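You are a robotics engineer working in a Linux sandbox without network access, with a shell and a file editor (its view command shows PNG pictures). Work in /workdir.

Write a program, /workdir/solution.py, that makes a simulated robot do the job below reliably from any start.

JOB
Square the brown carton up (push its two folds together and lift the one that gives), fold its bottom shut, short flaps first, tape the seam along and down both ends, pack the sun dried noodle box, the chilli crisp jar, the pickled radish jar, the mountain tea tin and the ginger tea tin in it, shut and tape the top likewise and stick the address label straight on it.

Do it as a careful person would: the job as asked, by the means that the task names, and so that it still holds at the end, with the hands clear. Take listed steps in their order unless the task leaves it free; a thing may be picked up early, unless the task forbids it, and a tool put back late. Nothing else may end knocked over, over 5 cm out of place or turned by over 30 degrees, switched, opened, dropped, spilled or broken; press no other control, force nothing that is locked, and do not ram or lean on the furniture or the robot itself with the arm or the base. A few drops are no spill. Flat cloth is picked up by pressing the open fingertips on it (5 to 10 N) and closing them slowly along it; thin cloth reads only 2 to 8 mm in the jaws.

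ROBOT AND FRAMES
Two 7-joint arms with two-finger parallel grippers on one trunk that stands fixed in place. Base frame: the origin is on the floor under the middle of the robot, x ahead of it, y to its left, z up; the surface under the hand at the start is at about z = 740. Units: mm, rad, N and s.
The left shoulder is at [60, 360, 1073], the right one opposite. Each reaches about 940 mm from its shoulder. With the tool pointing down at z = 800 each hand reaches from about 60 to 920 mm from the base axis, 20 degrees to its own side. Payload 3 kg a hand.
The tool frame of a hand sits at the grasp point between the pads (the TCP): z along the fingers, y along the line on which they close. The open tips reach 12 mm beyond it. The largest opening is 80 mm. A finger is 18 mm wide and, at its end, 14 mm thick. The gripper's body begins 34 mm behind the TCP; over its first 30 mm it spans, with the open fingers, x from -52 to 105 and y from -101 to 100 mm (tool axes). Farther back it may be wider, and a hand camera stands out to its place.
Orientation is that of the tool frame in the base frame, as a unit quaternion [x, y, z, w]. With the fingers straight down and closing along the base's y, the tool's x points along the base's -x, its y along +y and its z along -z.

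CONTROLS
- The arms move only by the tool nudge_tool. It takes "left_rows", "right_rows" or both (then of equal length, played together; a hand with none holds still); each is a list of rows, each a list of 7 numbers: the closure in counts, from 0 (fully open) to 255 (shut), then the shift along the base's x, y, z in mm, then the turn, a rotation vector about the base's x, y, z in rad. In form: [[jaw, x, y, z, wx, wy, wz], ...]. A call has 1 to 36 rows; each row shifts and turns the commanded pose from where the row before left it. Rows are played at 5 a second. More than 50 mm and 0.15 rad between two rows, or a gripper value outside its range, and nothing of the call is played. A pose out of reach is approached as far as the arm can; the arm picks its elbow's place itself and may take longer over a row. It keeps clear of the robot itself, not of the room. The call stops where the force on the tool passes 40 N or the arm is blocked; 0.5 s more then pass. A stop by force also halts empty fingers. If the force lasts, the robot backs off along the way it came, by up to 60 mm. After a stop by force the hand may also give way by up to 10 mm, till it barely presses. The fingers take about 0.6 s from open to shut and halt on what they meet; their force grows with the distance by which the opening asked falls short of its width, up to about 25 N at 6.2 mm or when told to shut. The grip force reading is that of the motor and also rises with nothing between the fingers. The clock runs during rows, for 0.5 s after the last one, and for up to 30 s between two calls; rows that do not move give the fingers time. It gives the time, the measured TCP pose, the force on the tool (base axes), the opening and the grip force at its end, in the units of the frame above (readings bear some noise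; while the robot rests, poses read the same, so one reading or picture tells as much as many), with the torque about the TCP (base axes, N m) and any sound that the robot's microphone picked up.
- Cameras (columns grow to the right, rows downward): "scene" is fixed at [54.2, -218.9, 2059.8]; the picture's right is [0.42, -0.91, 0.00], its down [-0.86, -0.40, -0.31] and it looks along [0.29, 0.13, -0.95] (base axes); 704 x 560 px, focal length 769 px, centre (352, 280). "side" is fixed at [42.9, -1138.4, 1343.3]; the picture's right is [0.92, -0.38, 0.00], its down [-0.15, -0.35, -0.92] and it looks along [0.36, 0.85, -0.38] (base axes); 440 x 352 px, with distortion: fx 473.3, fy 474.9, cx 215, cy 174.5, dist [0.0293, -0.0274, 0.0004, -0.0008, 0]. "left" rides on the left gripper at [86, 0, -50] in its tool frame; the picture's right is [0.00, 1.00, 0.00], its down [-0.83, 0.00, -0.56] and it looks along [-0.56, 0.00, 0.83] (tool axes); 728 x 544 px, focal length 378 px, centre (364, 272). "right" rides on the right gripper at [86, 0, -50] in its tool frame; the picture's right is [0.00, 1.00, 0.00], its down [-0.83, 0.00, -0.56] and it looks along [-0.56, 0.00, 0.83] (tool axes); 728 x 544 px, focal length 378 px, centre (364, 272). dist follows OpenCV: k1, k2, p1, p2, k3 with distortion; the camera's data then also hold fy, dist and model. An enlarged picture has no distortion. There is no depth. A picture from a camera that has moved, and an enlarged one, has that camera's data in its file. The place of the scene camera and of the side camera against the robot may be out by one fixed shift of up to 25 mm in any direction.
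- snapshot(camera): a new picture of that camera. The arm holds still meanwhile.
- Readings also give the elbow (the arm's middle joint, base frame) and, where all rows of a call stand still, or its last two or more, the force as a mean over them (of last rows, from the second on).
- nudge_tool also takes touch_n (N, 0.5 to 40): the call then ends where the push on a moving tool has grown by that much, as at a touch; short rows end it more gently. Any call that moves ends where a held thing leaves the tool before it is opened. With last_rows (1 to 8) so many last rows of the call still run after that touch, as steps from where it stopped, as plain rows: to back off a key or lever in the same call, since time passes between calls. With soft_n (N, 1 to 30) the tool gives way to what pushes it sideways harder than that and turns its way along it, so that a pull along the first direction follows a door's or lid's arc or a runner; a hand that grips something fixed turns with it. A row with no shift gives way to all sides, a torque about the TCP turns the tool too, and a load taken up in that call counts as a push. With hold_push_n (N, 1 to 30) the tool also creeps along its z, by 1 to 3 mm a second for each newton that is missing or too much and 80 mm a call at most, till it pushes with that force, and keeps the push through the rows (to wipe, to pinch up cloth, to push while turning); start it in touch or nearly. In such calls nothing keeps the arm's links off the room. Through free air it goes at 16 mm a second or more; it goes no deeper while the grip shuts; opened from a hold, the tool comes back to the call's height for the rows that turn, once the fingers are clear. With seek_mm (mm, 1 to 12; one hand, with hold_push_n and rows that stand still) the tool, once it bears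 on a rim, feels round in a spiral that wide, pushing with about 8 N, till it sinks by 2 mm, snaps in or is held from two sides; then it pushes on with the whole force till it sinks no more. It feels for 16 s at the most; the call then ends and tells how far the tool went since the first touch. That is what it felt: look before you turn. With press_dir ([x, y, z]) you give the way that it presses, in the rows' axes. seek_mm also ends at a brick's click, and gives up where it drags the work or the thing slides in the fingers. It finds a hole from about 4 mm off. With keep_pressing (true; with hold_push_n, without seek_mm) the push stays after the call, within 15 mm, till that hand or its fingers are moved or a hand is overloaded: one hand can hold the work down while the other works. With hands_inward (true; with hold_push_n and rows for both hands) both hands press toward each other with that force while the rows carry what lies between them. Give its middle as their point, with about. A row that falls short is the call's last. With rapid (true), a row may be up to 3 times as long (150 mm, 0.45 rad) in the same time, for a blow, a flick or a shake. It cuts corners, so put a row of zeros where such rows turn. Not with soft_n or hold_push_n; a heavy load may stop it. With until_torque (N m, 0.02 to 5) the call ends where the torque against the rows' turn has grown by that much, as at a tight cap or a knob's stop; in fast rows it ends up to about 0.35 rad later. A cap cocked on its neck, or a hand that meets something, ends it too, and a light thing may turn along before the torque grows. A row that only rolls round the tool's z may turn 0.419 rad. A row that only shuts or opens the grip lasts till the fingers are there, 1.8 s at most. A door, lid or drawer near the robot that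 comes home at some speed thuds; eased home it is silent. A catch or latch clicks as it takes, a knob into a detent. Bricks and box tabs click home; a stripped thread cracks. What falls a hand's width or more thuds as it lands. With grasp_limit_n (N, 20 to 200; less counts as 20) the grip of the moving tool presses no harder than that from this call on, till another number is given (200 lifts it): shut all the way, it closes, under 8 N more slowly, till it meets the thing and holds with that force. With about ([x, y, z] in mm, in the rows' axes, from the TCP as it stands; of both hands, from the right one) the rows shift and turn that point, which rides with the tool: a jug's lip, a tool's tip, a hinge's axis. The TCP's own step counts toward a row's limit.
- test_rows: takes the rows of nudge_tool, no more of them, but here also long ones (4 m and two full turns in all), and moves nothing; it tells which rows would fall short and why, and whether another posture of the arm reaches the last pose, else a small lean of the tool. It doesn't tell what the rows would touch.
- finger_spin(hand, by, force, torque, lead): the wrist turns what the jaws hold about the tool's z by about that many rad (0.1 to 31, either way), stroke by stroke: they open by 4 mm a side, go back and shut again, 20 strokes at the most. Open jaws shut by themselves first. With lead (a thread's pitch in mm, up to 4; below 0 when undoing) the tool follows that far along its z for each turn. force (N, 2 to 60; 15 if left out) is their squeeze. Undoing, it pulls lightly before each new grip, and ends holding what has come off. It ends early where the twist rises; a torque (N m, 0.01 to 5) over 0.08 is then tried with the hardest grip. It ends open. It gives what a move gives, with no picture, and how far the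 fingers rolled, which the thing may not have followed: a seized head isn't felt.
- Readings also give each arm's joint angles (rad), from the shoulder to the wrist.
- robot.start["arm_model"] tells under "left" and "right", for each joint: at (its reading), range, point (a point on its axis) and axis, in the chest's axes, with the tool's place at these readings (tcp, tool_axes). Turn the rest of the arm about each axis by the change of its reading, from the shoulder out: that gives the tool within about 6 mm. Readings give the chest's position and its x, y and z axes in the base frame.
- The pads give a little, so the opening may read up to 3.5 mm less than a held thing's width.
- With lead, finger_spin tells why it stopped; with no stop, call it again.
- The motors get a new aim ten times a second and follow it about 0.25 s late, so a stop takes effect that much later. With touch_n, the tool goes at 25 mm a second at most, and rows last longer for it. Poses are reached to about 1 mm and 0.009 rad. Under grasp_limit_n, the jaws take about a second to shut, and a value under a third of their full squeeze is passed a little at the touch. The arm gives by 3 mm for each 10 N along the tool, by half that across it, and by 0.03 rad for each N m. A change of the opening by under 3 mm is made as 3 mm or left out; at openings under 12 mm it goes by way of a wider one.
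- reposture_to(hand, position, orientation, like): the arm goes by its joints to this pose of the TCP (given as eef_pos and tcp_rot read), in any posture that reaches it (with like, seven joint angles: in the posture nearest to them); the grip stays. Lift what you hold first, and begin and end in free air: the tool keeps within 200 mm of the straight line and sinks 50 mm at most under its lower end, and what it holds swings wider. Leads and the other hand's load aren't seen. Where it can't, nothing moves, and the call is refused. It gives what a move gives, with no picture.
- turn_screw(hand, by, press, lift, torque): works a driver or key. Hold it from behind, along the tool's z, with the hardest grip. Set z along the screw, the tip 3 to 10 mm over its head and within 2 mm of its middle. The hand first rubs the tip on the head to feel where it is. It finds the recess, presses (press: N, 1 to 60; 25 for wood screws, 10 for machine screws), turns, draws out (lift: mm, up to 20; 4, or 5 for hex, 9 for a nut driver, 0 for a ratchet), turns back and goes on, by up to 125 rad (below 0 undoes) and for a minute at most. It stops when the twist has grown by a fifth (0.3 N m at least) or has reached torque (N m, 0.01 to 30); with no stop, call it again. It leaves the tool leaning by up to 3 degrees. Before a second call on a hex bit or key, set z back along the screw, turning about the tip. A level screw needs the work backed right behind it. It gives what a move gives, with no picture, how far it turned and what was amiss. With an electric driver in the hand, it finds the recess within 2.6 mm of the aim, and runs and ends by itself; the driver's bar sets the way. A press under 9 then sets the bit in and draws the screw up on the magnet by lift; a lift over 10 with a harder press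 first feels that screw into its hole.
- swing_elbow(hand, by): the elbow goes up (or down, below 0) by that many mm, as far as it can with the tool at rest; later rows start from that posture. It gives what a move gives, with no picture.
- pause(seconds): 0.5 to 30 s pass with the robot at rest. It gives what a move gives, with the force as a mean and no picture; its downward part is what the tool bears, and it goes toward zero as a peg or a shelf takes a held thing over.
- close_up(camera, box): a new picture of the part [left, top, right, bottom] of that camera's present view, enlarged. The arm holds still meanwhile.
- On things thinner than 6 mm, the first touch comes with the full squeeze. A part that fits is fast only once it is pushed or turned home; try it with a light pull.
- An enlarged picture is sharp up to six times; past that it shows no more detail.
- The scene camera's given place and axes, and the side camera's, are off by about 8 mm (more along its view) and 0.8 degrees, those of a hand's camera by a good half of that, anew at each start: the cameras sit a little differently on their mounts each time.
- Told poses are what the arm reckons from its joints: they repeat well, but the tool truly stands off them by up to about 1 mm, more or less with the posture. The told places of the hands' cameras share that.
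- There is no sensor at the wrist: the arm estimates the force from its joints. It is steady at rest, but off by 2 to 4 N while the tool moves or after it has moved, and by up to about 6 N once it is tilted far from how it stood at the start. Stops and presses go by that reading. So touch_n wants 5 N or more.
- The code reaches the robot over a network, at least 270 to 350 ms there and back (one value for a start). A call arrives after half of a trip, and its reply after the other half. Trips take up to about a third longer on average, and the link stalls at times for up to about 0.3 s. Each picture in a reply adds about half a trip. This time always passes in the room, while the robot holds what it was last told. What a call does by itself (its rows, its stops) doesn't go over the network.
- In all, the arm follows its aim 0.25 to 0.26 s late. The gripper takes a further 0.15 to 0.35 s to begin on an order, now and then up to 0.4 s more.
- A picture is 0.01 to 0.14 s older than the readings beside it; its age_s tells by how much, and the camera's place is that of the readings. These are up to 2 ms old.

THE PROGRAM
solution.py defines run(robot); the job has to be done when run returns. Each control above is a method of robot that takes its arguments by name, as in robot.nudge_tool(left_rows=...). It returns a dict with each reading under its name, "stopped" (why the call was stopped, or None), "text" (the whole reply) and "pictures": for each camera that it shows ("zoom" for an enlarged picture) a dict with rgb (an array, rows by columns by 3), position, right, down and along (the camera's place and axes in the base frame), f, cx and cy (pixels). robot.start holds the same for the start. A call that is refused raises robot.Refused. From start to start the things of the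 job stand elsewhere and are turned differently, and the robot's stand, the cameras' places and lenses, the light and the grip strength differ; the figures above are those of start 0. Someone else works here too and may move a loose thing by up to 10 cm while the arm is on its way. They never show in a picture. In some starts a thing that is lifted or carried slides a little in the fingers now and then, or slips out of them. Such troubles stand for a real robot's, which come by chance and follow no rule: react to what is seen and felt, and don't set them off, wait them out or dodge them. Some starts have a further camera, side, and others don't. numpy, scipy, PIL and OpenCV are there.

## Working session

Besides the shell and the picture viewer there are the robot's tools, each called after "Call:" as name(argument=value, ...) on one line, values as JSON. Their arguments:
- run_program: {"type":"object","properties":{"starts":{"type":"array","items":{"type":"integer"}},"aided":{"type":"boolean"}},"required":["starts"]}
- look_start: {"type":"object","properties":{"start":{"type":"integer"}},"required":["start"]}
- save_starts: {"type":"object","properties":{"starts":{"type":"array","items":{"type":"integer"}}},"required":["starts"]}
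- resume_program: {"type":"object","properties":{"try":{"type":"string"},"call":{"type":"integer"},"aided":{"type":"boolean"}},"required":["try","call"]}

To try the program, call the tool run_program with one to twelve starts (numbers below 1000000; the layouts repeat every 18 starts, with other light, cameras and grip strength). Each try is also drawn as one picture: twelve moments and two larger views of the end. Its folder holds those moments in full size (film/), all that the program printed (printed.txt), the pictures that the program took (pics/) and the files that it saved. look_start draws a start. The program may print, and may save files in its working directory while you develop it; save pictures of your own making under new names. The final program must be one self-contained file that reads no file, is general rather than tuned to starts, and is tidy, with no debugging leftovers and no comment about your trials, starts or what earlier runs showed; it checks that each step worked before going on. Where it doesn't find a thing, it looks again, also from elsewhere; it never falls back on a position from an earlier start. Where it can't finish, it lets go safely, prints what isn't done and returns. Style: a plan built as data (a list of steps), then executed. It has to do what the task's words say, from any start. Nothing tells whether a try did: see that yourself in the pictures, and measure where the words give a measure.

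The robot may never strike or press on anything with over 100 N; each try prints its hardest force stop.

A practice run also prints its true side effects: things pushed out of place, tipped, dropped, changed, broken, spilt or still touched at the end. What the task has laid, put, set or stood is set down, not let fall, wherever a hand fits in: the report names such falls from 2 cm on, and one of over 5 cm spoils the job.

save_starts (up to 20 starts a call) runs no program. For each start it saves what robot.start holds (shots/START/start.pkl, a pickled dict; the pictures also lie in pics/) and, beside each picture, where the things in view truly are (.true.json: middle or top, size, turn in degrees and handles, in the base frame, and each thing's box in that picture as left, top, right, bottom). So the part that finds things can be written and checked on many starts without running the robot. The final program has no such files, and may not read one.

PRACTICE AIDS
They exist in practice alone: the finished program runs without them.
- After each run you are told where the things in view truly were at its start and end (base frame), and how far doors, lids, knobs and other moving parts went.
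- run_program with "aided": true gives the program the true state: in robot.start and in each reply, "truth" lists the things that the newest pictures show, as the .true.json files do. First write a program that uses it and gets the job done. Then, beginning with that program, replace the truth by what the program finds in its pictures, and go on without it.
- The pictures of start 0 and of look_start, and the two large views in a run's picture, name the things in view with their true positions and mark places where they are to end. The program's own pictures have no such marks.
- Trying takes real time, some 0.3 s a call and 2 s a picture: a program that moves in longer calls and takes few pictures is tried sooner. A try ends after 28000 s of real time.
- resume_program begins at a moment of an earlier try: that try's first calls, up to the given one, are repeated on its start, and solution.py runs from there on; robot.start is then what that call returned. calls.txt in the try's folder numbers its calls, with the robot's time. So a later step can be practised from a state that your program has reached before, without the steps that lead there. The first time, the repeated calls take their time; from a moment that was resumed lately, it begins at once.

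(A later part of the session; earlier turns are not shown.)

```bash
cd /workdir && cat src/g_job.py src/z_dev.py
```

```text
# ---------------------------------------------------------------- what is known about the work

BODIES = {name: [(shift(z=KINDS[name].size[2]), KINDS[name].size['jar' in name:])] for name in GOODS}
BODIES.update({
    'gun': [(shift(z=29), (50, 29)), (shift(-125, -27.3, 29), (65, 13, 17)), (shift(75, -45, 29), (40, 28, 29))],
    'label': [(shift(33, 0, 37.5), (60, 60, 37.5)), (shift(z=74), (50, 31, 1))],
    'leaflet': [(shift(48, 0, 133) @ turn(Y, 20), (5, 210, 141))],
    'flat': [(shift(z=7), (118, 169, 7))]})
STRAIGHT = (0, 0, 0, 0)             # angles of the left, right, far and near flaps


def bodies(name, pose):
    return [(pose @ offset, half) for offset, half in BODIES[name]]


def carton_boxes(carton, flaps):
    if carton[2, 2] < 0.5:
        return [(carton, (74, 104, 119))]
    height = carton[2, 3] - TABLE
    return [(carton @ shift(z=-height) @ offset, half) for offset, half in standing_boxes(height, *flaps)]


def filling(boxes):
    return np.vstack([cloud(box) for box in boxes])


def lying_at(pose):
    return stand(*pose[:2, 3], yaw_of(pose), TABLE + 74) @ turn(Y, -90)


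def look_pose(target, bearing, elevation, range_):
    """The tool pose from which the hand's camera looks at the target."""
    c, s = cos_sin(elevation)
    camera = shift(*target) @ turn(Z, bearing) @ shift(-range_ * c, 0, range_ * s)
    return camera @ turn(Y, elevation - 56) @ DOWN @ shift(-86, 0, 50)


class Task(NamedTuple):
    """Something to be done on the carton."""
    variants: object                # gives the lists of moves that would do it, for a pose of the carton
    flaps: tuple = STRAIGHT         # the most room that the flaps take meanwhile
    touching: tuple = WORK
    loads: dict = {}


class Job:
    def __init__(self, robot):
        self.rig, self.eyes = Rig(robot), Eyes()
        self.at = {}                                # the poses of the things on the table
        self.table = self.half_width = None
        self.bench = None                           # where the flat is to be squared up
        self.carton, self.flaps = None, STRAIGHT

    def note(self, name, pose):
        self.at[name], self.rig.things[name] = pose, bodies(name, pose)

    def forget(self, name):
        del self.at[name], self.rig.things[name]

    def note_carton(self, pose, flaps):
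        self.carton, self.flaps, self.rig.things['carton'] = pose, tuple(flaps), carton_boxes(pose, flaps)

    @property
    def goods(self):
        return [name for name in GOODS if name in self.at]

    def on_table(self, points):
        return apply(np.linalg.inv(self.table), points)

    def inset(self, points):
        """How far the outermost of the points lies inside the table's near and side edges."""
        x, y, _ = self.on_table(points).T
        return min(x.min(), self.half_width - np.abs(y).max())

    # ------------------------------------------------------------ looking

    def snap(self, hand):
        return View(hand, self.rig.robot.snapshot(camera=hand)['pictures'][hand])

    def look(self, hand, poses):
        """A view from the first of the poses that is easy to reach, as a list; empty if none can be reached."""
        try:
            self.rig.perform([[go(hand, (pose, 80))] for pose in poses], ())
        except OutOfReach:
            return []
        return [self.snap(hand)]

    def look_round(self, target, bearing=50, range_=430):
        """A view of the target from each hand. Things that have been moved meanwhile are noted."""
        views = [view for hand in HANDS for view in self.look(hand, [
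            look_pose(target, -SIDE[hand] * (bearing + aside), elevation, range_)
            for elevation in (56, 68) for aside in (0, -15, 15, -30, 30)])]
        for name in [name for name in GOODS + ('gun', 'label') if name in self.at]:
            self.track(views, name, 30)
        return views

    def seek(self, views, name, frame, size):
        """Seeks a thing before the leaflet and apart from the things that are known."""
        def allowed(points):
            before = apply(np.linalg.inv(self.at['leaflet']), points)
            free = (before[..., 0] < -15) | (np.abs(before[..., 1]) > 225)
            for other in set(self.at) & {'gun', *GOODS} - {name}:
                apart = 200 if other == 'gun' and name in GOODS else 42
                free &= np.linalg.norm(points[..., :2] - self.at[other][:2, 3], axis=-1) > apart
            return free
        return find(self.eyes, views, name, frame, size, allowed)

    def track(self, views, name, least=0):
        """Notes where the thing is now, if that is at least so far from its last place. False if it isn't seen."""
        sight = self.seek(views, name, self.at[name], 2 * [140 + 1.3 * np.abs(KINDS[name].parts[0][:, :2]).max()])
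        moved = np.linalg.norm(difference(sight.pose, self.at[name])[0])
        seen = sight.support > (0.3 if moved < 10 else 0.6)
        if seen and moved >= least:
            self.note(name, sight.pose)
        return seen

    def see(self, name):
        """Looks at a thing from both hands, and from elsewhere till they show it."""
        views = []
        for bearing in (50, 20, 80):
            views += self.look_round(self.at[name][:3, 3], bearing, 430 if name in ('flat', 'gun') else 330)
            if self.track(views[-2:], name) or self.track(views, name):
                return self.at[name]
        raise Trouble('the %s is not to be seen' % name)

    def see_carton(self, shape, expected, further, doubt):
        views = []
        for bearing, range_ in ((50, 430), (25, 480), (75, 480)):
            views += self.look_round(vec(*expected[:2, 3], TABLE + 90), bearing, range_)
            guess = np.r_[expected[:2, 3], yaw_of(expected), further]
            sight = find_carton(self.eyes, views, shape, guess, np.r_[30, 30, 15, doubt])
            if sight.support > 0.5:
                return sight.values
        raise Trouble('the carton is not to be seen as it should be')

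    def see_lying(self, expected, shut):
        """Notes where the carton lies and gives its skew."""
        *place, skew = self.see_carton(lying_parts(shut), expected, [0], [30])
        self.note_carton(lying_at(stand(*place)), STRAIGHT)
        return skew

    def see_standing(self, expected, flaps):
        values = self.see_carton(standing_parts(expected[2, 3] - TABLE), expected, flaps, np.where(np.less(flaps, -30), 2, 20))
        self.note_carton(stand(*values[:3], expected[2, 3]), values[3:])

    def approach(self, name, plan, options, touching=WORK):
        """Hovers over a thing till a look confirms its place. Gives the best option and the rest of its moves."""
        for _ in range(4):
            planned = self.at[name]
            index, moves = self.rig.prepare([plan(planned, *option) for option in options], touching + (name,))
            self.rig.play(moves[:2])
            if not self.track([self.snap(*moves[0].ways)], name):
                self.see(name)
            elif distance(planned, self.at[name]) < 10:
                return options[index], plan(self.at[name], *options[index])[2:]
        raise Trouble('the %s is not to be seen' % name)

    # ------------------------------------------------------------ choosing places for the carton

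    def ease(self, tasks, carton, floor, enough):
        """The score of the hardest of the tasks with the carton at that pose."""
        things, loads = dict(self.rig.things), self.rig.loads
        score = enough
        for task in tasks:
            self.rig.things['carton'], self.rig.loads = carton_boxes(carton, task.flaps), task.loads
            score = min(score, (gap(self.rig.boxes(task.touching), filling(self.rig.things['carton'])) - 2) / 40)
            if score > floor:
                score = min(score, self.rig.choose(task.variants(carton), task.touching, floor, score)[0])
            if score <= floor:
                break
        self.rig.things, self.rig.loads = things, loads
        return score

    def station(self, tasks, near):
        """A pose on the table, not far from the given one, at which the tasks are easy."""
        poses = [stand(x, y, yaw, near[2, 3]) for x in range(380, 800, 20) for y in range(-360, 60, 25) for yaw in range(-45, 50, 15)]
        poses = [pose for pose in poses if self.inset(apply(pose, [(-72, 0, 0), (0, 104, 0), (0, -104, 0)])) > 8]
        best = 0, None
        for count, pose in enumerate(sorted(poses, key=lambda pose: distance(pose, near))):
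            enough = 0.26 - 0.0004 * count
            if best[1] is not None and best[0] >= enough:
                break
            score = self.ease(tasks, pose, best[0], 0.26)
            best = (score, pose) if score > best[0] else best
        if best[1] is None:
            raise OutOfReach('there is no place for the carton where the arms can work on it')
        return best[1]

    def stage(self, task, near):
        """Brings the standing carton to where the task is easy, unless it is there."""
        for limit in (0.14, 0.05, 0):
            if self.ease([task], self.carton, limit, 0.15) > limit:
                return
            carried = Task(lambda goal: [carry(self.carton, goal)], self.flaps)
            goal = self.station([task, carried], stand(*near, self.carton[2, 3]))
            self.rig.perform(carried.variants(goal))
            self.see_standing(goal, self.flaps)


# ================================================================ development only
import pickle, time, sys
np.set_printoptions(precision=1, suppress=True, linewidth=200)
class Spy:
    """counts the calls and prints one line for each"""
    def __init__(s, robot, n=0, loud=True):
        s.r = robot; s.n = n; s.Refused = robot.Refused; s.start = dict(robot.start); s.loud = loud; s.T = {}; s.at = 0
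        if 'left_eef_pos' not in s.start: s.start.update(s.pause(seconds=0.5))
        if 'arm_model' not in s.start: s.start.update(ARM0)
    def __getattr__(s, name):
        def call(**kw):
            try: r = getattr(s.r, name)(**kw)
            except s.Refused as e:
                print('REFUSED', name, str(e)[:200]); raise
            s.n += 1
            if 'truth' in r and r.get('pictures'): s.T = {**(s.T if name == 'snapshot' and s.n - s.at < 9 else {}), **{t['name']: t for t in r['truth']}}; s.at = s.n
            hands = [h for h in HANDS if h + '_rows' in kw or kw.get('hand') == h]
            extra = [l for l in r['text'].split('\n') if l and not l.startswith(('t:', 'left_', 'right_', 'chest', 'stops so far', 'hardest press', 'left joints', 'right joints', 'left joint', 'right joint'))] if hands else []
            extra = [e for e in extra if 'allow a turn' not in e and 'as much as was asked' not in e]
            if hands and (s.loud or extra):
                print('%3d' % s.n, ' | '.join('%s %s F%s w%.0f' % (h[0], np.round(r[h + '_eef_pos']).astype(int), np.round(r[h + '_force']).astype(int), r[h + '_grip_width']) for h in hands),
                      *([np.array(r[hands[0] + '_joint angles'])] if name == 'reposture_to' else []), *[e[:150] for e in extra])
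            return r
        return call
def snap(rig, names=('wall', 'bottom'), cam='side', box=None, around=None, size=200):
    spy = rig.robot
    if around is not None:
        c = CAMS[cam]; d = vec(*around) - c['position']; z = d @ c['along']
        u, v, r = c['cx'] + c['f'] * (d @ c['right']) / z, c['cy'] + c['f'] * (d @ c['down']) / z, c['f'] * size / z
        H, W = c['shape']; box = [int(max(0, u - r)), int(max(0, v - r * .8)), int(min(W, u + r)), int(min(H, v + r * .8))]
    spy.close_up(camera=cam, box=box) if box else spy.snapshot(camera=cam)
    out = []
    for n, t in sorted(spy.T.items()):
        if any(k in n for k in names) and 'leaflet' not in n:
            n = n.replace('brown carton ', '').replace(' flap', '').replace('bottom', 'b').replace(' top', ' t')
            out.append('%s %.0f' % (n, t['now']) if 'now' in t else '%s %s y%s t%s' % (n, t.get('centre', t.get('top')), t.get('yaw'), t.get('tilt')))
    print('%3d SNAP' % spy.n, '; '.join(out))
    return spy.T
_choose = Rig.choose
_prepare = Rig.prepare
def choose(self, variants, touching=WORK, floor=-np.inf, enough=0.35):
    self.last = r = _choose(self, variants, touching, floor, enough); return r
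def prepare(self, variants, touching=WORK):
    try: return _prepare(self, variants, touching)
    finally:
        if touching and self.last[0] < 0.15: print('    score %.2f #%s' % self.last[:2])
Rig.choose, Rig.prepare = choose, prepare
_travel = Rig.travel
def travel(self, hand, pose, goal):
    sc = self.route(hand, goal, self.outline(OTHER[hand]))[0]
    if sc < 0.2: print('    route %s %.2f' % (hand, sc))
    _travel(self, hand, pose, goal)
Rig.travel = travel
TRUE = {'noodle box': 'sun dried noodle box', 'chilli jar': 'chilli crisp jar', 'radish jar': 'pickled radish jar', 'mountain tin': 'mountain tea tin', 'ginger tin': 'ginger tea tin', 'label': 'address label'}
def true_pose(T, name):
    if name == 'gun' and 'red tape gun' in T and T['red tape gun'].get('handles'): t = T['red tape gun']; return stand(*t['handles'][0][:2], t['yaw']) @ shift(130.2, 27.3)
    if name == 'flat' and 'brown carton' in T: t = T['brown carton']; return stand(*t['centre'][:2], t['yaw'] + 90) @ shift(0, -70)
    if TRUE.get(name) in T: t = T[TRUE[name]]; return stand(*t['centre'][:2], t['yaw'] + 90 * (name == 'label'))
_track = Job.track
def track(self, views, name, least=0):
    old = self.at[name]; seen = _track(self, views, name, least); out = []
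    P = true_pose(self.rig.robot.T, name)
    if seen and distance(old, self.at[name]) > 8: out.append('%s moved %.0f' % (name, distance(old, self.at[name])))
    if not seen and not least: out.append('%s unseen' % name)
    if P is not None:
        d = np.linalg.inv(P) @ self.at[name]; a = wrap(yaw_of(d), KINDS[name].period) * (KINDS[name].period > 10)
        if np.hypot(*d[:2, 3]) > (12 if least else 3) or abs(a) > (15 if least else 3): out.append('%s%s off %.0f %.0f %.0f' % (name, '' if seen else ' (unseen)', *d[:2, 3], a))
    if out: print('%3d track:' % self.rig.robot.n, '; '.join(out))
    return seen
Job.track = track
_find_carton = find_carton
def find_carton(eyes, views, shape, guess, doubt):
    s = _find_carton(eyes, views, shape, guess, doubt); spy = JOB[0].rig.robot; T = spy.T; true = ''
    if 'brown carton' in T and 'brown carton back wall' in T:
        f, k = vec(*T['brown carton']['centre']), vec(*T['brown carton back wall']['centre'])
        true = 'true %s %.1f %s' % ((f + k) / 2, wrap(T['brown carton']['yaw'] - 90, 180), {n[13:-5]: round(t['now']) for n, t in sorted(T.items()) if 'now' in t and 'brown' in n})
    print('%3d carton' % spy.n, guess[:3], '->', s.values, 's%.2f' % s.support, true)
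    if KEEP: pickle.dump((eyes.mount, [v.raw for v in views], guess, tuple(s), T), open('see%03d.pkl' % spy.n, 'wb'))
    return s
_view = View.__init__
def view(self, hand, picture):
    _view(self, hand, picture); self.raw = hand, {**picture, 'rgb': cv2.imencode('.png', picture['rgb'])[1]}
View.__init__ = view
JOB, KEEP = [], True
def state(job):
    return pickle.dumps(({k: v for k, v in vars(job).items() if k not in ('rig', 'eyes')}, job.eyes.mount, job.rig.things, job.rig.jaws, job.rig.loads, job.rig.robot.n))
def begin(robot):
    if not STATE: job = Job(Spy(robot, 0, False))
    else:
        own, mount, things, jaws, loads, n = pickle.loads(STATE); job = Job(Spy(robot, n, False))
        vars(job).update(own); job.eyes.mount, job.rig.things, job.rig.jaws, job.rig.loads = mount, things, jaws, loads
    JOB.append(job); return job
def steps(job, first=None, last=99):
    for k, (text, step, *args) in list(enumerate(PLAN))[FIRST if first is None else first:last + 1]:
        open('state%02d.pkl' % k, 'wb').write(state(job)); t0 = time.process_time()
        print('== %d %s (call %d)' % (k, text, job.rig.robot.n))
        try: step(job, *args)
        except Trouble as e:
            print('TROUBLE', e); snap(job.rig, ('zzz',), cam='scene'); return False
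    open('state%02d.pkl' % (k + 1), 'wb').write(state(job)); print('== end (call %d)' % job.rig.robot.n)
    return True
def watch(job, names=('wall',), cam='side', around=None, size=220, only=None):
    """a picture after each move"""
    rig = job.rig; rig.robot.loud = True; plain = rig.nudge; count = [0]
    def nudge(move):
        try: return plain(move)
        finally:
            low = min(rig.aim[h][2, 3] for h in move.ways) < 1000
            if low and (only is None or count[0] in only): snap(rig, names, cam, around=around, size=size)
            count[0] += low
    rig.nudge = nudge
```

```bash
cd /workdir && cat src/h_steps.py; cat dev/mk.py dev/dry.py dev/off.py
```

```text
# ---------------------------------------------------------------- steps: looking over the table and making room

def survey(job):
    """Finds everything, and how the cameras sit on their mounts."""
    rig, eyes = job.rig, job.eyes
    rig.things['unseen'] = [(shift(1300, 0, 700), (680, 3000, 305))]
    views = [view for hand in HANDS for view in job.look(hand, [shift(340, 200 * SIDE[hand], 1170) @ DOWN])]
    flat = find(eyes, views, 'flat')
    for hand in HANDS[::-1]:
        for bearing in (0, 90, -90, 180):
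            views += job.look(hand, [look_pose(flat.pose[:3, 3], flat.values[2] + bearing + aside, elevation, 430)
                                     for elevation in (62, 72) for aside in (0, 25, -25)])
    flat = eyes.fit(views, BROWN, lambda: KINDS['flat'].parts, flat.values, (20, 20, 10), (14, 8, 5, 3, 2.5), True)
    table = find_table(eyes, views, flat.pose)
    job.table, job.half_width = table.pose, table.values[3]
    sights = {'flat': flat, 'leaflet': find_leaflet(eyes, views, job.table)}
    for name in ('flat', 'leaflet', 'gun', 'label') + GOODS:
        sight = sights.get(name) or job.seek(views, name, job.table @ shift(200), (300, job.half_width + 60))
        if sight.support < 0.2:
            raise Trouble('the %s is not to be seen' % name)
        job.note(name, sight.pose)
    jars = sorted((job.at[name] for name in GOODS[1:3]), key=lambda jar: -eyes.chart(views, RED, 50, jar, (30, 30), 3)[1][..., 0].mean())
    for name, jar in zip(GOODS[1:3], jars):
        job.note(name, jar)
    del rig.things['unseen']


WORK_STRIP = 168                    # the carton needs the table up to this far left of its middle
NOODLES = GOODS[0]


def grip_width(name):
    return 2 * KINDS[name].size[1]


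def grip(name, yaw=0, offset=0):
    """The tool's pose in the frame of one of the goods. It is held by its top, since the hand does not fit into the carton."""
    return shift(z=42 if name == NOODLES else 58) @ turn(Z, yaw) @ shift(offset) @ DOWN


def yaws(name):
    return sorted(range(-180, 180, max(30, KINDS[name].period)), key=abs)


def grips(name):
    return [(yaw, offset) for offset in ((0, 11, -11) if 'tin' in name else (0,)) for yaw in yaws(name)]


def grip_room(name, poses, boxes):
    """For each pose of one of the goods, the room between the boxes and the hand in its best grip."""
    hand = np.vstack([fingers(grip_width(name) + 13), HAND_BODY[:9:4]])
    centres = apply(np.reshape(poses, (-1, 1, 4, 4)) @ [grip(name, *way) for way in grips(name) if way[0] >= 0], hand[:, :3])
    return np.min([box_distance(box, centres, hand[:, 3]).min(-1) for box in boxes], axis=0).max(1)


def drawn_out(job):
    """Where the noodle box has to be for the hand to fit between it and the leaflet; None if it is there."""
    leaflet, box = job.at['leaflet'], job.at[NOODLES]
    missing = apply(np.linalg.inv(leaflet), box[:3, 3])[0] + 87
    return shift(*-leaflet[:3, 0] * missing) @ box if missing > 9 else None


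def choose_bench(job):
    """Picks the place for squaring up: the flat's own, or a better one near it."""
    flat, noodles = job.at['flat'], drawn_out(job)
    fixed = job.rig.boxes(WORK + GOODS) + ([] if noodles is None else bodies(NOODLES, noodles))
    places = [job.table @ stand(x, y, yaw, 0) for x in range(80, 200, 15) for y in range(-20, 90, 15) for yaw in (0, -10)]
    best = -0.1, None
    for place in sorted([flat] + places, key=lambda place: distance(place, flat)):
        cost = 0 if place is flat else 0.03 + 0.001 * distance(place, flat)
        floor = max(0, best[0] + cost)
        if floor < 0.2 and gap(fixed, filling(bodies('flat', place))) > 5:
            score = min(0.2, job.rig.rate(square_up(place), WORK + GOODS, floor)[0])
            best = (score - cost, place) if score > floor else best
    if best[1] is None:
        raise OutOfReach('there is no place to square the carton up')
    job.bench = best[1]


def arrangement(job):
    """A few moves, as (name, goal), that put the goods out of the way and leave room for the hand at each."""
    path = [box for share in np.linspace(0, 1, 4) for box in bodies('flat', blend(job.at['flat'], job.bench, share))]
    needed = np.vstack([sweep(square_up(job.bench)), sweep(take_gun(job.at['gun'], 0)), filling(path)])
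    needed, fixed = needed[needed[:, 2] - needed[:, 3] < TABLE + 80], job.rig.boxes(WORK + GOODS)
    strip = job.table @ shift(250), (250, WORK_STRIP, 120)

    def aside(name, pose):
        return gap([strip], filling(bodies(name, pose))) > 0 and gap(bodies(name, pose), needed) > 7

    def handy(name, pose):
        own = filling(bodies(name, pose))
        return (job.inset(own[:, :3]) > 8 and gap(fixed, own) > 12 and grip_room(name, pose, fixed + [strip])[0] > 4 and any(
            all(315 < np.linalg.norm((p[:3, 3] - arm.shoulder)[:2]) < 760 for p in (pose, job.at[name])) for arm in job.rig.arms.values()))

    def spots(name, turns, sides):
        poses = [job.table @ stand(x, side * y, yaw, 0) for side in sides for x in range(33, 300, 10)
                 for y in range(196, 350, 10) for yaw in turns]
        return np.array([pose for pose in poses if aside(name, pose) and handy(name, pose)]).reshape(-1, 4, 4)

    def others(at, names):
        return [box for name in names for box in bodies(name, at[name])]

    def attempt(goal):
        at, moves, tightest = dict(job.at), [], 12
        for name in map(str, rng.permutation(small)):
            blocks = NOODLES not in stay and min(grip_room(NOODLES, goal, bodies(name, at[name]))[0],
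                                                 gap(bodies(NOODLES, goal), filling(bodies(name, at[name])))) < 8
            if name not in stay or blocks or rng.random() < 0.1:
                near = others(at, set(job.goods) - {name})
                room = np.min([box_distance(box, small_spots[:, :3, 3] + 20 * Z, 25) for box in near + bodies(NOODLES, goal)], axis=0)
                k = np.argmax(np.minimum(room, rng.uniform(8, 30)) + rng.uniform(0, 3, len(room)))
                tightest = min(tightest, room[k], *grip_room(name, [at[name], small_spots[k]], near + fixed))
                at[name] = small_spots[k]
                moves.append((name, at[name]))
        at[NOODLES] = goal
        moves += [(NOODLES, goal)] * (NOODLES not in stay)
        for k, name in enumerate(job.goods):
            tightest = min(tightest, *grip_room(name, at[name], others(at, job.goods[k + 1:]) + fixed + [strip]))
        return tightest, moves

    rng, small = np.random.default_rng(0), [name for name in job.goods if name != NOODLES]
    stay = [name for name in job.goods if aside(name, job.at[name])]
    small_spots = spots('ginger tin', [0], [1])
    long_spots = [job.at[NOODLES]] if NOODLES in stay else spots(NOODLES, (0, 90), (1, -1))
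    attempts = [attempt(long_spots[k % len(long_spots)]) for k in range(800)] if len(small_spots) and len(long_spots) else []
    attempts = [(tightest - sum(2 + 0.002 * distance(job.at[name], goal) for name, goal in moves), moves)
                for tightest, moves in attempts if tightest > 3]
    if not attempts:
        raise OutOfReach('there is no room to put the goods aside')
    return max(attempts, key=lambda attempt: attempt[0])[1]


def good_moves(job, name, goals, height):
    """A plan for `approach`, and its options, that takes one of the goods to one of these poses at that height."""
    def plan(pose, hand, way, goal):
        under = min(0, box_distance((job.at['label'], (50, 31, 999)), pose[:3, 3], 36))
        return transfer(hand, pose @ grip(name, *way), grip_width(name), 1.5 * under * job.at['label'][:2, 0],
                        height + grip(name)[2, 3], goal @ grip(name, 0, way[1]))

    def fits(way):
        return gap(job.rig.things.get('carton', []), sweep(pick('left', job.at[name] @ grip(name, *way), 60))) > 4

    options = [(hand, way, goal) for way in filter(fits, grips(name)) for goal in goals for hand in HANDS]
    return plan, sorted(options, key=lambda o: distance(job.at[name] @ grip(name, *o[1]), o[2] @ grip(name)) + 30 * abs(o[1][1]))


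def move_good(job, name, goals, height):
    option, moves = job.approach(name, *good_moves(job, name, goals, height))
    job.rig.play(moves)
    return option[2]


def clear_goods(job):
    for name, goal in arrangement(job):
        if name != NOODLES or drawn_out(job) is None:
            job.note(name, move_good(job, name, [goal @ turn(Z, yaw) for yaw in yaws(name)], TABLE + 83))


def slide_flat(job):
    for _ in range(4):
        flat = job.see('flat')
        if distance(flat, job.bench) < 7:
            return
        pressed = [shift(z=24) @ turn(Z, yaw) @ DOWN for yaw in (0, 90, -90)]
        job.rig.perform([drag(hand, flat @ tool, job.bench @ tool, 70) for tool in pressed for hand in HANDS[::-1]], WORK + (NOODLES,))
        job.note('flat', job.bench)
    raise Trouble('the flat does not slide')


def draw_out_noodles(job):
    def plan(box, hand, yaw):
        tool = shift(z=52) @ turn(Z, yaw) @ DOWN
        return drag(hand, box @ tool, goal @ tool, 60)

    for _ in range(3):
        goal = drawn_out(job)
        if goal is None:
            return
        job.rig.play(job.approach(NOODLES, plan, [(hand, yaw) for hand in HANDS for yaw in (90, -90)])[1])
        job.note(NOODLES, goal)
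        job.see(NOODLES)
    raise Trouble('the noodle box does not slide')


# ---------------------------------------------------------------- steps on the carton

def square(job):
    flat = job.see('flat')
    job.rig.perform([square_up(flat)])
    job.forget('flat')
    job.note_carton(lying_at(flat), STRAIGHT)
    if abs(job.see_lying(flat, False)) > 20:
        raise Trouble('the walls are not square')


SPREAD, SHORT_DOWN, LID_DOWN = (75, 75, 68, 68), (-62, -62, 0, 0), (-87, -87, -45, -45)
SHORT_FLAPS = [Task(lambda carton, side=side: [fold_short_flap(carton, hand, side) for hand in HANDS[::side]]) for side in (-1, 1)]
LONG_FLAPS = Task(lambda carton: [fold_long_flaps(carton, hand, pitch) for pitch in (0, 15) for hand in HANDS])
TAPE = Task(lambda carton: [from_above(hold_lid(carton) + lay_tape(carton, 122, 22))], LID_DOWN, WORK + ('gun',), {'right': GUN_BODY})
EASY_FOLDING, EASY_TAPING, EASY_TIPPING = (430, -160, -15), (400, -180, -25), (460, -150, 0)


def bending(first, last, long, wait=0):
    hands = [('right', 13), ('left', 0), ('left', 13)] if long else [(None, 0)]
    widest = max(first, last)
    return Task(lambda carton: [bend_flaps(carton, first, last, far, splay, wait) for far, splay in hands],
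                (*SPREAD[:2], widest, widest) if long else (widest, widest, 0, 0))


def do(job, task):
    job.rig.perform(task.variants(job.carton), task.touching)


def stand_carton(job, height, tasks):
    standing = Task(lambda goal: [stand_up(job.carton, goal, hand, camera) for hand in HANDS for camera in (1, -1)])
    goal = job.station(tasks + [standing], stand(*EASY_FOLDING, height))
    job.rig.perform(standing.variants(goal))
    job.note_carton(goal, STRAIGHT)
    job.see_standing(goal, STRAIGHT)


def stand_bottom_up(job):
    stand_carton(job, BOTTOM_UP, [LONG_FLAPS] + SHORT_FLAPS)


def fold_short_bottom_flaps(job):
    for task in SHORT_FLAPS:
        do(job, task)
    job.see_standing(job.carton, SHORT_DOWN)


def fold_long(job):
    do(job, LONG_FLAPS)
    job.see_standing(job.carton, LID_DOWN)


def tape(job):
    rig, leans = job.rig, [(0,), (8,), (-8,), (16,), (24,), (32,)]
    job.stage(TAPE, EASY_TAPING)
    (lean,), moves = job.approach('gun', take_gun, leans)
    rig.play(moves)
    rig.loads = TAPE.loads
    do(job, TAPE)
    rig.loads = {}
    rig.perform([put_gun(job.at['gun'], lean)], TAPE.touching)
    job.see_standing(job.carton, (-90,) * 4)


def tip(job):
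    def places(carton):
        return [place for place in (carton @ shift(back) for back in (0, 30, 60))
                if job.inset(apply(place, [(-108, 90, 0), (-108, -90, 0)])) > 0
                and gap(job.rig.boxes(WORK), cloud((place @ shift(-20), (150, 104, 110)))) > 8]

    def variants(carton):
        return [tip_over(carton, lying_at(place)) for place in places(carton)]

    job.stage(Task(variants, job.flaps), EASY_TIPPING)
    index, moves = job.rig.prepare(variants(job.carton))
    job.rig.play(moves)
    place = places(job.carton)[index]
    job.note_carton(lying_at(place), STRAIGHT)
    job.see_lying(place, True)


SLOTS = dict(zip(GOODS, [(0, 0), (32, -55), (-32, -55), (32, 55), (-32, 55)]))


def slots(carton, name):
    """The poses in which one of the goods may stand in the carton, such that the jaws close along the seam."""
    return [carton @ stand(*SLOTS[name], yaw, -42 + 20 * (name == NOODLES) * 0.6) for yaw in (0, 180)]


def stand_upright(job):
    def packing(name):
        def variants(carton):
            plan, options = good_moves(job, name, slots(carton, name), TABLE + 135)
            return [plan(job.at[name], *option) for option in options]
        return Task(variants, SPREAD, WORK + GOODS)

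    stand_carton(job, UPRIGHT, [bending(0, 140, False), bending(0, 130, True), LONG_FLAPS._replace(touching=WORK + GOODS)]
                 + [packing(name) for name in job.goods])


def spread_flaps(job):
    do(job, bending(0, 140, False))
    do(job, bending(0, 130, True))
    job.see_standing(job.carton, SPREAD)


def pack(job, name):
    move_good(job, name, slots(job.carton, name), TABLE + 135)
    job.forget(name)


def fold_short_top_flaps(job):
    job.see_standing(job.carton, job.flaps)
    do(job, bending(max(job.flaps[:2]), -103, False, 20))
    do(job, bending(max(job.flaps[2:]), 0, True, 20))
    job.see_standing(job.carton, SHORT_DOWN)


PLAN = [
    ('look over the table', survey),
    ('choose a place for squaring up', choose_bench),
    ('put the goods aside', clear_goods),
    ('slide the flat into place', slide_flat),
    ('draw the noodle box away from the leaflet', draw_out_noodles),
    ('put the noodle box aside', clear_goods),
    ('square the carton up', square),
    ('stand it bottom up', stand_bottom_up),
    ('fold the short bottom flaps', fold_short_bottom_flaps),
    ('fold the long bottom flaps', fold_long),
    ('tape the bottom', tape),
    ('tip the carton over', tip),
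    ('stand it upright', stand_upright),
    ('spread the top flaps', spread_flaps),
    *[('pack the ' + name, pack, name) for name in GOODS],
    ('fold the short top flaps', fold_short_top_flaps),
    ('fold the long top flaps', fold_long),
    ('tape the top', tape),
]
"""mk.py RUN STEP LAST [TAIL]: builds solution.py from src/ with the development tail; RUN = - for a fresh start"""
import sys, glob, pickle, numpy as np
run, first, last = sys.argv[1], int(sys.argv[2]), int(sys.argv[3])
folder = None if run == '-' else glob.glob(f'/workdir/runs/{run}*')[0]
st = pickle.load(open(f'/workdir/shots/{int(folder.split("start")[1]) % 18 if folder else 0}/start.pkl', 'rb'))
cams = {c: {**{k: np.array(p[k]).tolist() for k in ('position', 'right', 'down', 'along', 'f', 'cx', 'cy')}, 'shape': p['rgb'].shape[:2]} for c, p in st['pictures'].items() if c in ('side', 'scene')}
state = open(f'{folder}/state{first:02d}.pkl', 'rb').read() if folder else b''
s = ''.join(open(f).read() for f in sorted(glob.glob('/workdir/src/*.py')))
s += 'CAMS = %r\nARM0 = %r\nSTATE = %r\nFIRST = %d\n' % (cams, {'arm_model': st['arm_model']}, state, first)
s += open(sys.argv[4]).read() if len(sys.argv) > 4 else 'def run(robot):\n    steps(begin(robot), last=%d)\n' % last
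open('/workdir/solution.py', 'w').write(s)
if state: print(folder.split('/')[-1], 'call', pickle.loads(state)[-1])
"""dry run of the plan with perfect execution"""
exec(open('/workdir/dev/layouts.py').read())
from multiprocessing import Pool
NAMES={'chilli':'chilli jar','radish':'radish jar','mountain':'mountain tin','ginger':'ginger tin','noodle':'noodle box','gun':'gun','label':'label','leaflet':'leaflet','flat':'flat'}
def world(n):
    job=Job(Fake(n)); P=true_poses(n); P['gun']=P['gun']@shift(5.2)
    job.table,job.half_width=pickle.load(open(f'/tmp/table{n}.pkl','rb'))
    if abs(wrap(yaw_of(P['label'])-yaw_of(job.table)))>90: P['label']=P['label']@turn(Z,180)
    for k,v in P.items(): job.note(NAMES[k],v)
    return job
LOG=[]
def _prepare(self, variants, touching=WORK, f=Rig.prepare):
    sc,i,_=self.choose(variants,touching,-9); LOG.append('%.2f'%sc)
    if sc<0.04 and i is not None:
        global rig; rig=self; why(variants[i],touching); sys.stdout.flush()
    return f(self,variants,touching)
Rig.prepare=_prepare; Rig.play=lambda s,m:None
Job.snap=lambda s,h:None; Job.track=lambda s,v,n,l=0:True; Job.see=lambda s,n:s.at[n]
Job.see_carton=lambda s,shape,e,further,d:(LOG.append('@%d,%d,%d'%(*e[:2,3],round(yaw_of(e)))) if not LOG or s.carton is None or distance(e,s.carton)>1 or 1 else 0,np.r_[e[:2,3],yaw_of(e),further])[1]
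def _draw(job):
    g=drawn_out(job)
    if g is not None:
        LOG.append('%.2f'%job.rig.choose([drag(h,job.at[NOODLES]@t,g@t,60) for h in HANDS for t in [shift(z=52)@turn(Z,y)@DOWN for y in (90,-90)]],WORK+(NOODLES,))[0]); job.note(NOODLES,g)
def picture(n,job):
    im=base(n,False)
    for k,p in job.at.items():
        if 'jar' in k: cv2.circle(im,tuple(px(p[:3,3]).tolist()),10,(0,160,200),1)
        if 'tin' in k: rect(im,p,23.5,23.5,(0,140,0))
        if 'noodle' in k: rect(im,p,58,22,(255,0,0))
        if 'flat' in k: rect(im,p,118,169,(30,90,160))
    return im
def dry(n,last=99):
    job=world(n); out=[]; im=None
    for k,(text,step,*args) in enumerate(PLAN[1:last],1):
        LOG.clear(); t0=time.time()
        try: (_draw if step is draw_out_noodles else step)(job,*args)
        except Trouble as e: out.append('%s FAIL %s %s'%(step.__name__,LOG,e)); break
        if step is choose_bench: LOG.append(str((np.linalg.inv(job.table)@job.bench)[:2,3].round().tolist()))
        if k==5: im=picture(n,job)
        out.append('%s %s%s'%(step.__name__[:7],' '.join(LOG),' (%.0fs)'%(time.time()-t0) if time.time()-t0>8 else ''))
    return '%d: '%n+'|'.join(out), picture(n,job) if im is None else im
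if __name__=='__main__':
    last=int(sys.argv[1]); ns=[int(a) for a in sys.argv[2:]] or range(18)
    with Pool(2) as p: R=p.starmap(dry,[(n,last) for n in ns],1)
    print('\n'.join(r[0] for r in R)); sheet([r[1] for r in R],'/workdir/pics/lay.png')
"""offline use of the program's parts"""
import glob, pickle, sys
exec(''.join(open(f).read() for f in sorted(glob.glob('/workdir/src/*.py'))))
class Fake:
    Refused = RuntimeError
    def __init__(s, n): s.start = pickle.load(open(f'/workdir/shots/{n}/start.pkl', 'rb'))
rig = Rig(Fake(11))
def hand_gap(Tl, Tr, load=None, wl=80):
    f = np.array(beads((0,wl/2+7,4),(0,wl/2+13,-26),10,3) + beads((0,-wl/2-7,4),(0,-wl/2-13,-26),10,3))
    a = np.vstack([HAND_BODY, f]); b = HAND_BODY if load is None else np.vstack([HAND_BODY, load])
    return (np.linalg.norm(apply(Tl, a[:, :3])[:, None] - apply(Tr, b[:, :3])[None], axis=-1) - a[:, 3, None] - b[:, 3]).min()
Rig.choose, Rig.prepare, Job.track, find_carton = _choose, _prepare, _track, _find_carton
def why(moves, touching=WORK):
    ways = filled(strokes(moves), 70, 0.3); best = {}
    for hand, stroke in ways.items():
        arm = rig.arms[hand]; paths, sc = rig.postures(hand, stroke); best[hand] = paths; q = paths[0]
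        err = np.linalg.norm(arm.forward(q)[0] - np.array(stroke)[:, :3, 3], axis=1)
        free = np.minimum(q - arm.limits[:, 0], arm.limits[:, 1] - q); k = np.unravel_index(free.argmin(), free.shape)
        c, r = rig.outline(hand, q)
        rooms = {n: (round(min(box_distance(b, c, r)[:, :LINK_BEADS].min() for b in B)), round(gap(B, sweep([m._replace(ways={hand: m.ways[hand]}) for m in moves if hand in m.ways], rig.loads)))) for n, B in rig.things.items()}
        print(hand, np.round(sc, 2).tolist(), 'err %.0f at %d/%d' % (err.max(), err.argmax(), len(q)), stroke[err.argmax()][:3, 3], 'limit j%d %.2f at %d' % (k[1] + 1, free.min(), k[0]), 'j4min %.2f j6 %.2f' % (q[:, 3].min(), np.abs(q[:, 5]).min()), {n: v for n, v in rooms.items() if v[0] < 60 or (v[1] < 40 and n not in touching)})
    if len(best) == 2:
        room = arm_room(rig.outline('left', best['left'][0]), rig.outline('right', best['right'][0])); print('arms', np.round(room, 2).tolist())
def scene11():
    rig.things['leaflet'] = (stand(774,-150,0, 873) @ shift(-48) @ turn(Y, 20), vec(5, 210, 141)); rig.things['feeder'] = (stand(660, 147, 4, 777), vec(60, 60, 38))
import json
def truth(s):
    T={}
    for f in glob.glob(f'/workdir/shots/{s}/pics/*.true.json'):
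        for t in json.load(open(f))['things']: T[t['name']]=t
    return T
def data(n):
    """collected views of layout n"""
    D = pickle.load(open(glob.glob(f'/workdir/runs/08[56]_start{18 + n}/data.pkl')[0], 'rb'))
    for v in D['log']: v['pic']['rgb'] = cv2.imdecode(np.frombuffer(v.pop('png'), np.uint8), 1)
    return D
_truth0 = truth
def truth(n):
    return {**_truth0(n), **{k: v for k, v in pickle.load(open(glob.glob(f'/workdir/runs/08[56]_start{18 + n}/data.pkl')[0], 'rb'))['truth'].items() if 'size' in v}}
def views(D, *tags):
    return [View(v['cam'], v['pic']) for v in D['log'] if v['tag'] in tags]
def true_poses(n):
    T=truth(n); P={k.split()[0]: stand(*T[k]['centre'][:2],T[k]['yaw']) for k in T if 'jar' in k or ' tin' in k or 'noodle' in k or 'address' in k}
    t=T['brown carton']; P['flat']=stand(*t['centre'][:2],t['yaw']+90)@shift(0,-70)
    t=T['red tape gun']; P['gun']=stand(*t['handles'][0][:2], t['yaw']) @ shift(125, 27.3)
    t=T['carton leaflet']; P['leaflet']=stand(*t['centre'][:2],t['yaw']+90)@shift(-96.5)
    P['noodle']=P.pop('sun'); P['radish']=P.pop('pickled'); P['label']=P.pop('address')@turn(Z,90)
    return P
def draw(eyes, view, rgb, parts, colour=(0,255,0)):
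    P=[view.project(p, eyes.mount[view.hand]) for p in parts]; w,nn=outline_points(P)
    for u,v in w@np.vstack(P): cv2.circle(rgb,(int(round(u)),int(round(v))),0,colour,-1)
```

```bash
cd /workdir && ls -d runs/09* && for r in runs/090* runs/093*; do ls -la --time-style=full-iso $r | grep -E "state|printed|calls" | awk '{print $7, $9}' | tr '\n' ' '; echo; tail -2 $r/calls.txt | cut -c1-200; done; cat dev/scan_joint.py | head -30; grep -h "fall short" runs/09[4-7]*/printed.txt | head -5 | cut -c1-400
```

```text
runs/090_start11
runs/091_start11
runs/092_start11
runs/093_start11
runs/094_start11
runs/095_start11
runs/095_start3
runs/096_start11
runs/097_start15
runs/097_start16
00:00:00.000000000 calls.txt 17:51:59.915552096 printed.txt 17:38:14.370747061 state00.pkl 17:40:13.249782429 state01.pkl 17:40:29.501649314 state02.pkl 17:44:21.846502299 state03.pkl 17:46:53.843660016 state04.pkl 17:48:06.048036891 state05.pkl 17:49:15.343859565 state06.pkl 
255 516.7 s nudge_tool
256 517.1 s snapshot
00:00:00.000000000 calls.txt 19:00:39.086310732 printed.txt 18:46:00.934392051 state06.pkl 18:49:22.778189701 state07.pkl 18:50:32.482102227 state08.pkl 18:52:20.818475496 state09.pkl 18:54:58.325101413 state10.pkl 
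401 854.8 s nudge_tool
402 855.2 s snapshot
import sys; A=sys.argv[:]; sys.argv=['x']; __name__='x'
exec(open('/workdir/dev/dry.py').read())
h=float(A[1]); job=world(1); rig=job.rig
for g in list(job.at): job.forget(g)
for yaw in (-7,-15,-22,-30,-38):
  print('yaw',yaw)
  for x in (385,410,435,460):
    row=[]
    for y in (-125,-160,-195,-230,-265):
        c=stand(x,y,yaw,h); t=job.ease([TAPE],c,0.1,0.3)
        if t<=0.1: row.append('   .    '+'    '*(h<800)); continue
        f=job.ease([LONG_FLAPS],c,0,0.3); s='%3.0f %3.0f'%(100*t,100*max(f,-.09))
        if h<800: s+=' %3.0f'%(100*max(-.09,job.ease([bending(0,130,True),bending(0,140,False)],c,0,0.3)))
        row.append(s+' ')
    print(x,'|'.join(row),flush=True)
{'stopped': None, 'text': 'right hand would fall short: row 3 (row 3: the arm would meet the other arm; short by 9.0 mm and 0.017 rad; another posture of the arm reaches the last pose)', 'right hand would fall short': 'row 3 (row 3: the arm would meet the other arm; short by 9.0 mm and 0.017 rad; another posture of the arm reaches the last pose)', 'truth': [{'name': 'brown carton', 'centre': [682.
```

```bash
cd /workdir && for r in runs/08[5-9]* runs/09[57]*; do echo $r $(ls -lat --time-style=+%H:%M:%S $r | awk 'NR>1 && $6!="00:00:00" {print $6}' | sort | sed -n '1p;$p' | tr '\n' ' ') $(tail -1 $r/calls.txt); done; nproc; free -g | head -2; df -h /workdir | tail -1
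```

```text
runs/085_start18 15:30:41 20:43:39 89 140.3 s snapshot
runs/085_start19 15:31:32 20:43:39 89 138.1 s snapshot
runs/085_start20 15:30:48 20:43:39 91 143.8 s snapshot
runs/085_start21 15:30:48 20:43:39 89 139.8 s snapshot
runs/085_start22 15:31:22 20:43:39 88 133.6 s snapshot
runs/085_start23 15:32:03 20:43:39 91 143.0 s snapshot
runs/085_start24 15:31:35 20:43:39 89 139.9 s snapshot
runs/085_start25 15:30:47 20:43:39 93 141.1 s snapshot
runs/085_start26 15:31:21 20:43:39 90 138.1 s snapshot
runs/086_start27 15:37:40 20:43:39 88 133.8 s snapshot
runs/086_start28 15:37:21 20:43:39 89 132.5 s snapshot
runs/086_start29 15:37:21 20:43:39 88 129.8 s snapshot
runs/086_start30 15:37:38 20:43:39 89 133.0 s snapshot
runs/086_start31 15:37:40 20:43:39 91 143.9 s snapshot
runs/086_start32 15:37:57 20:43:39 86 124.8 s snapshot
runs/086_start33 15:37:39 20:43:39 61 94.6 s snapshot
runs/086_start34 15:37:22 20:43:39 56 86.2 s snapshot
runs/086_start35 15:37:21 20:43:39 73 108.4 s snapshot
runs/087_start11 16:40:23 20:43:39 100 197.7 s snapshot
runs/088_start11 17:13:57 20:43:39 114 206.1 s snapshot
runs/089_start11 17:19:46 20:43:39 182 328.2 s snapshot
runs/095_start11 19:37:35 20:43:39 1307 2010.1 s nudge_tool
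runs/095_start3 19:37:35 20:43:39 866 1238.5 s reposture_to
runs/097_start15 20:43:39 21:04:56 515 1025.4 s reposture_to
runs/097_start16 20:43:39 21:01:31 431 863.4 s reposture_to
2
               total        used        free      shared  buff/cache   available
Mem:               3           0           3           0           0           3
/dev/vda        252G  2.6G   79G   4% /
```

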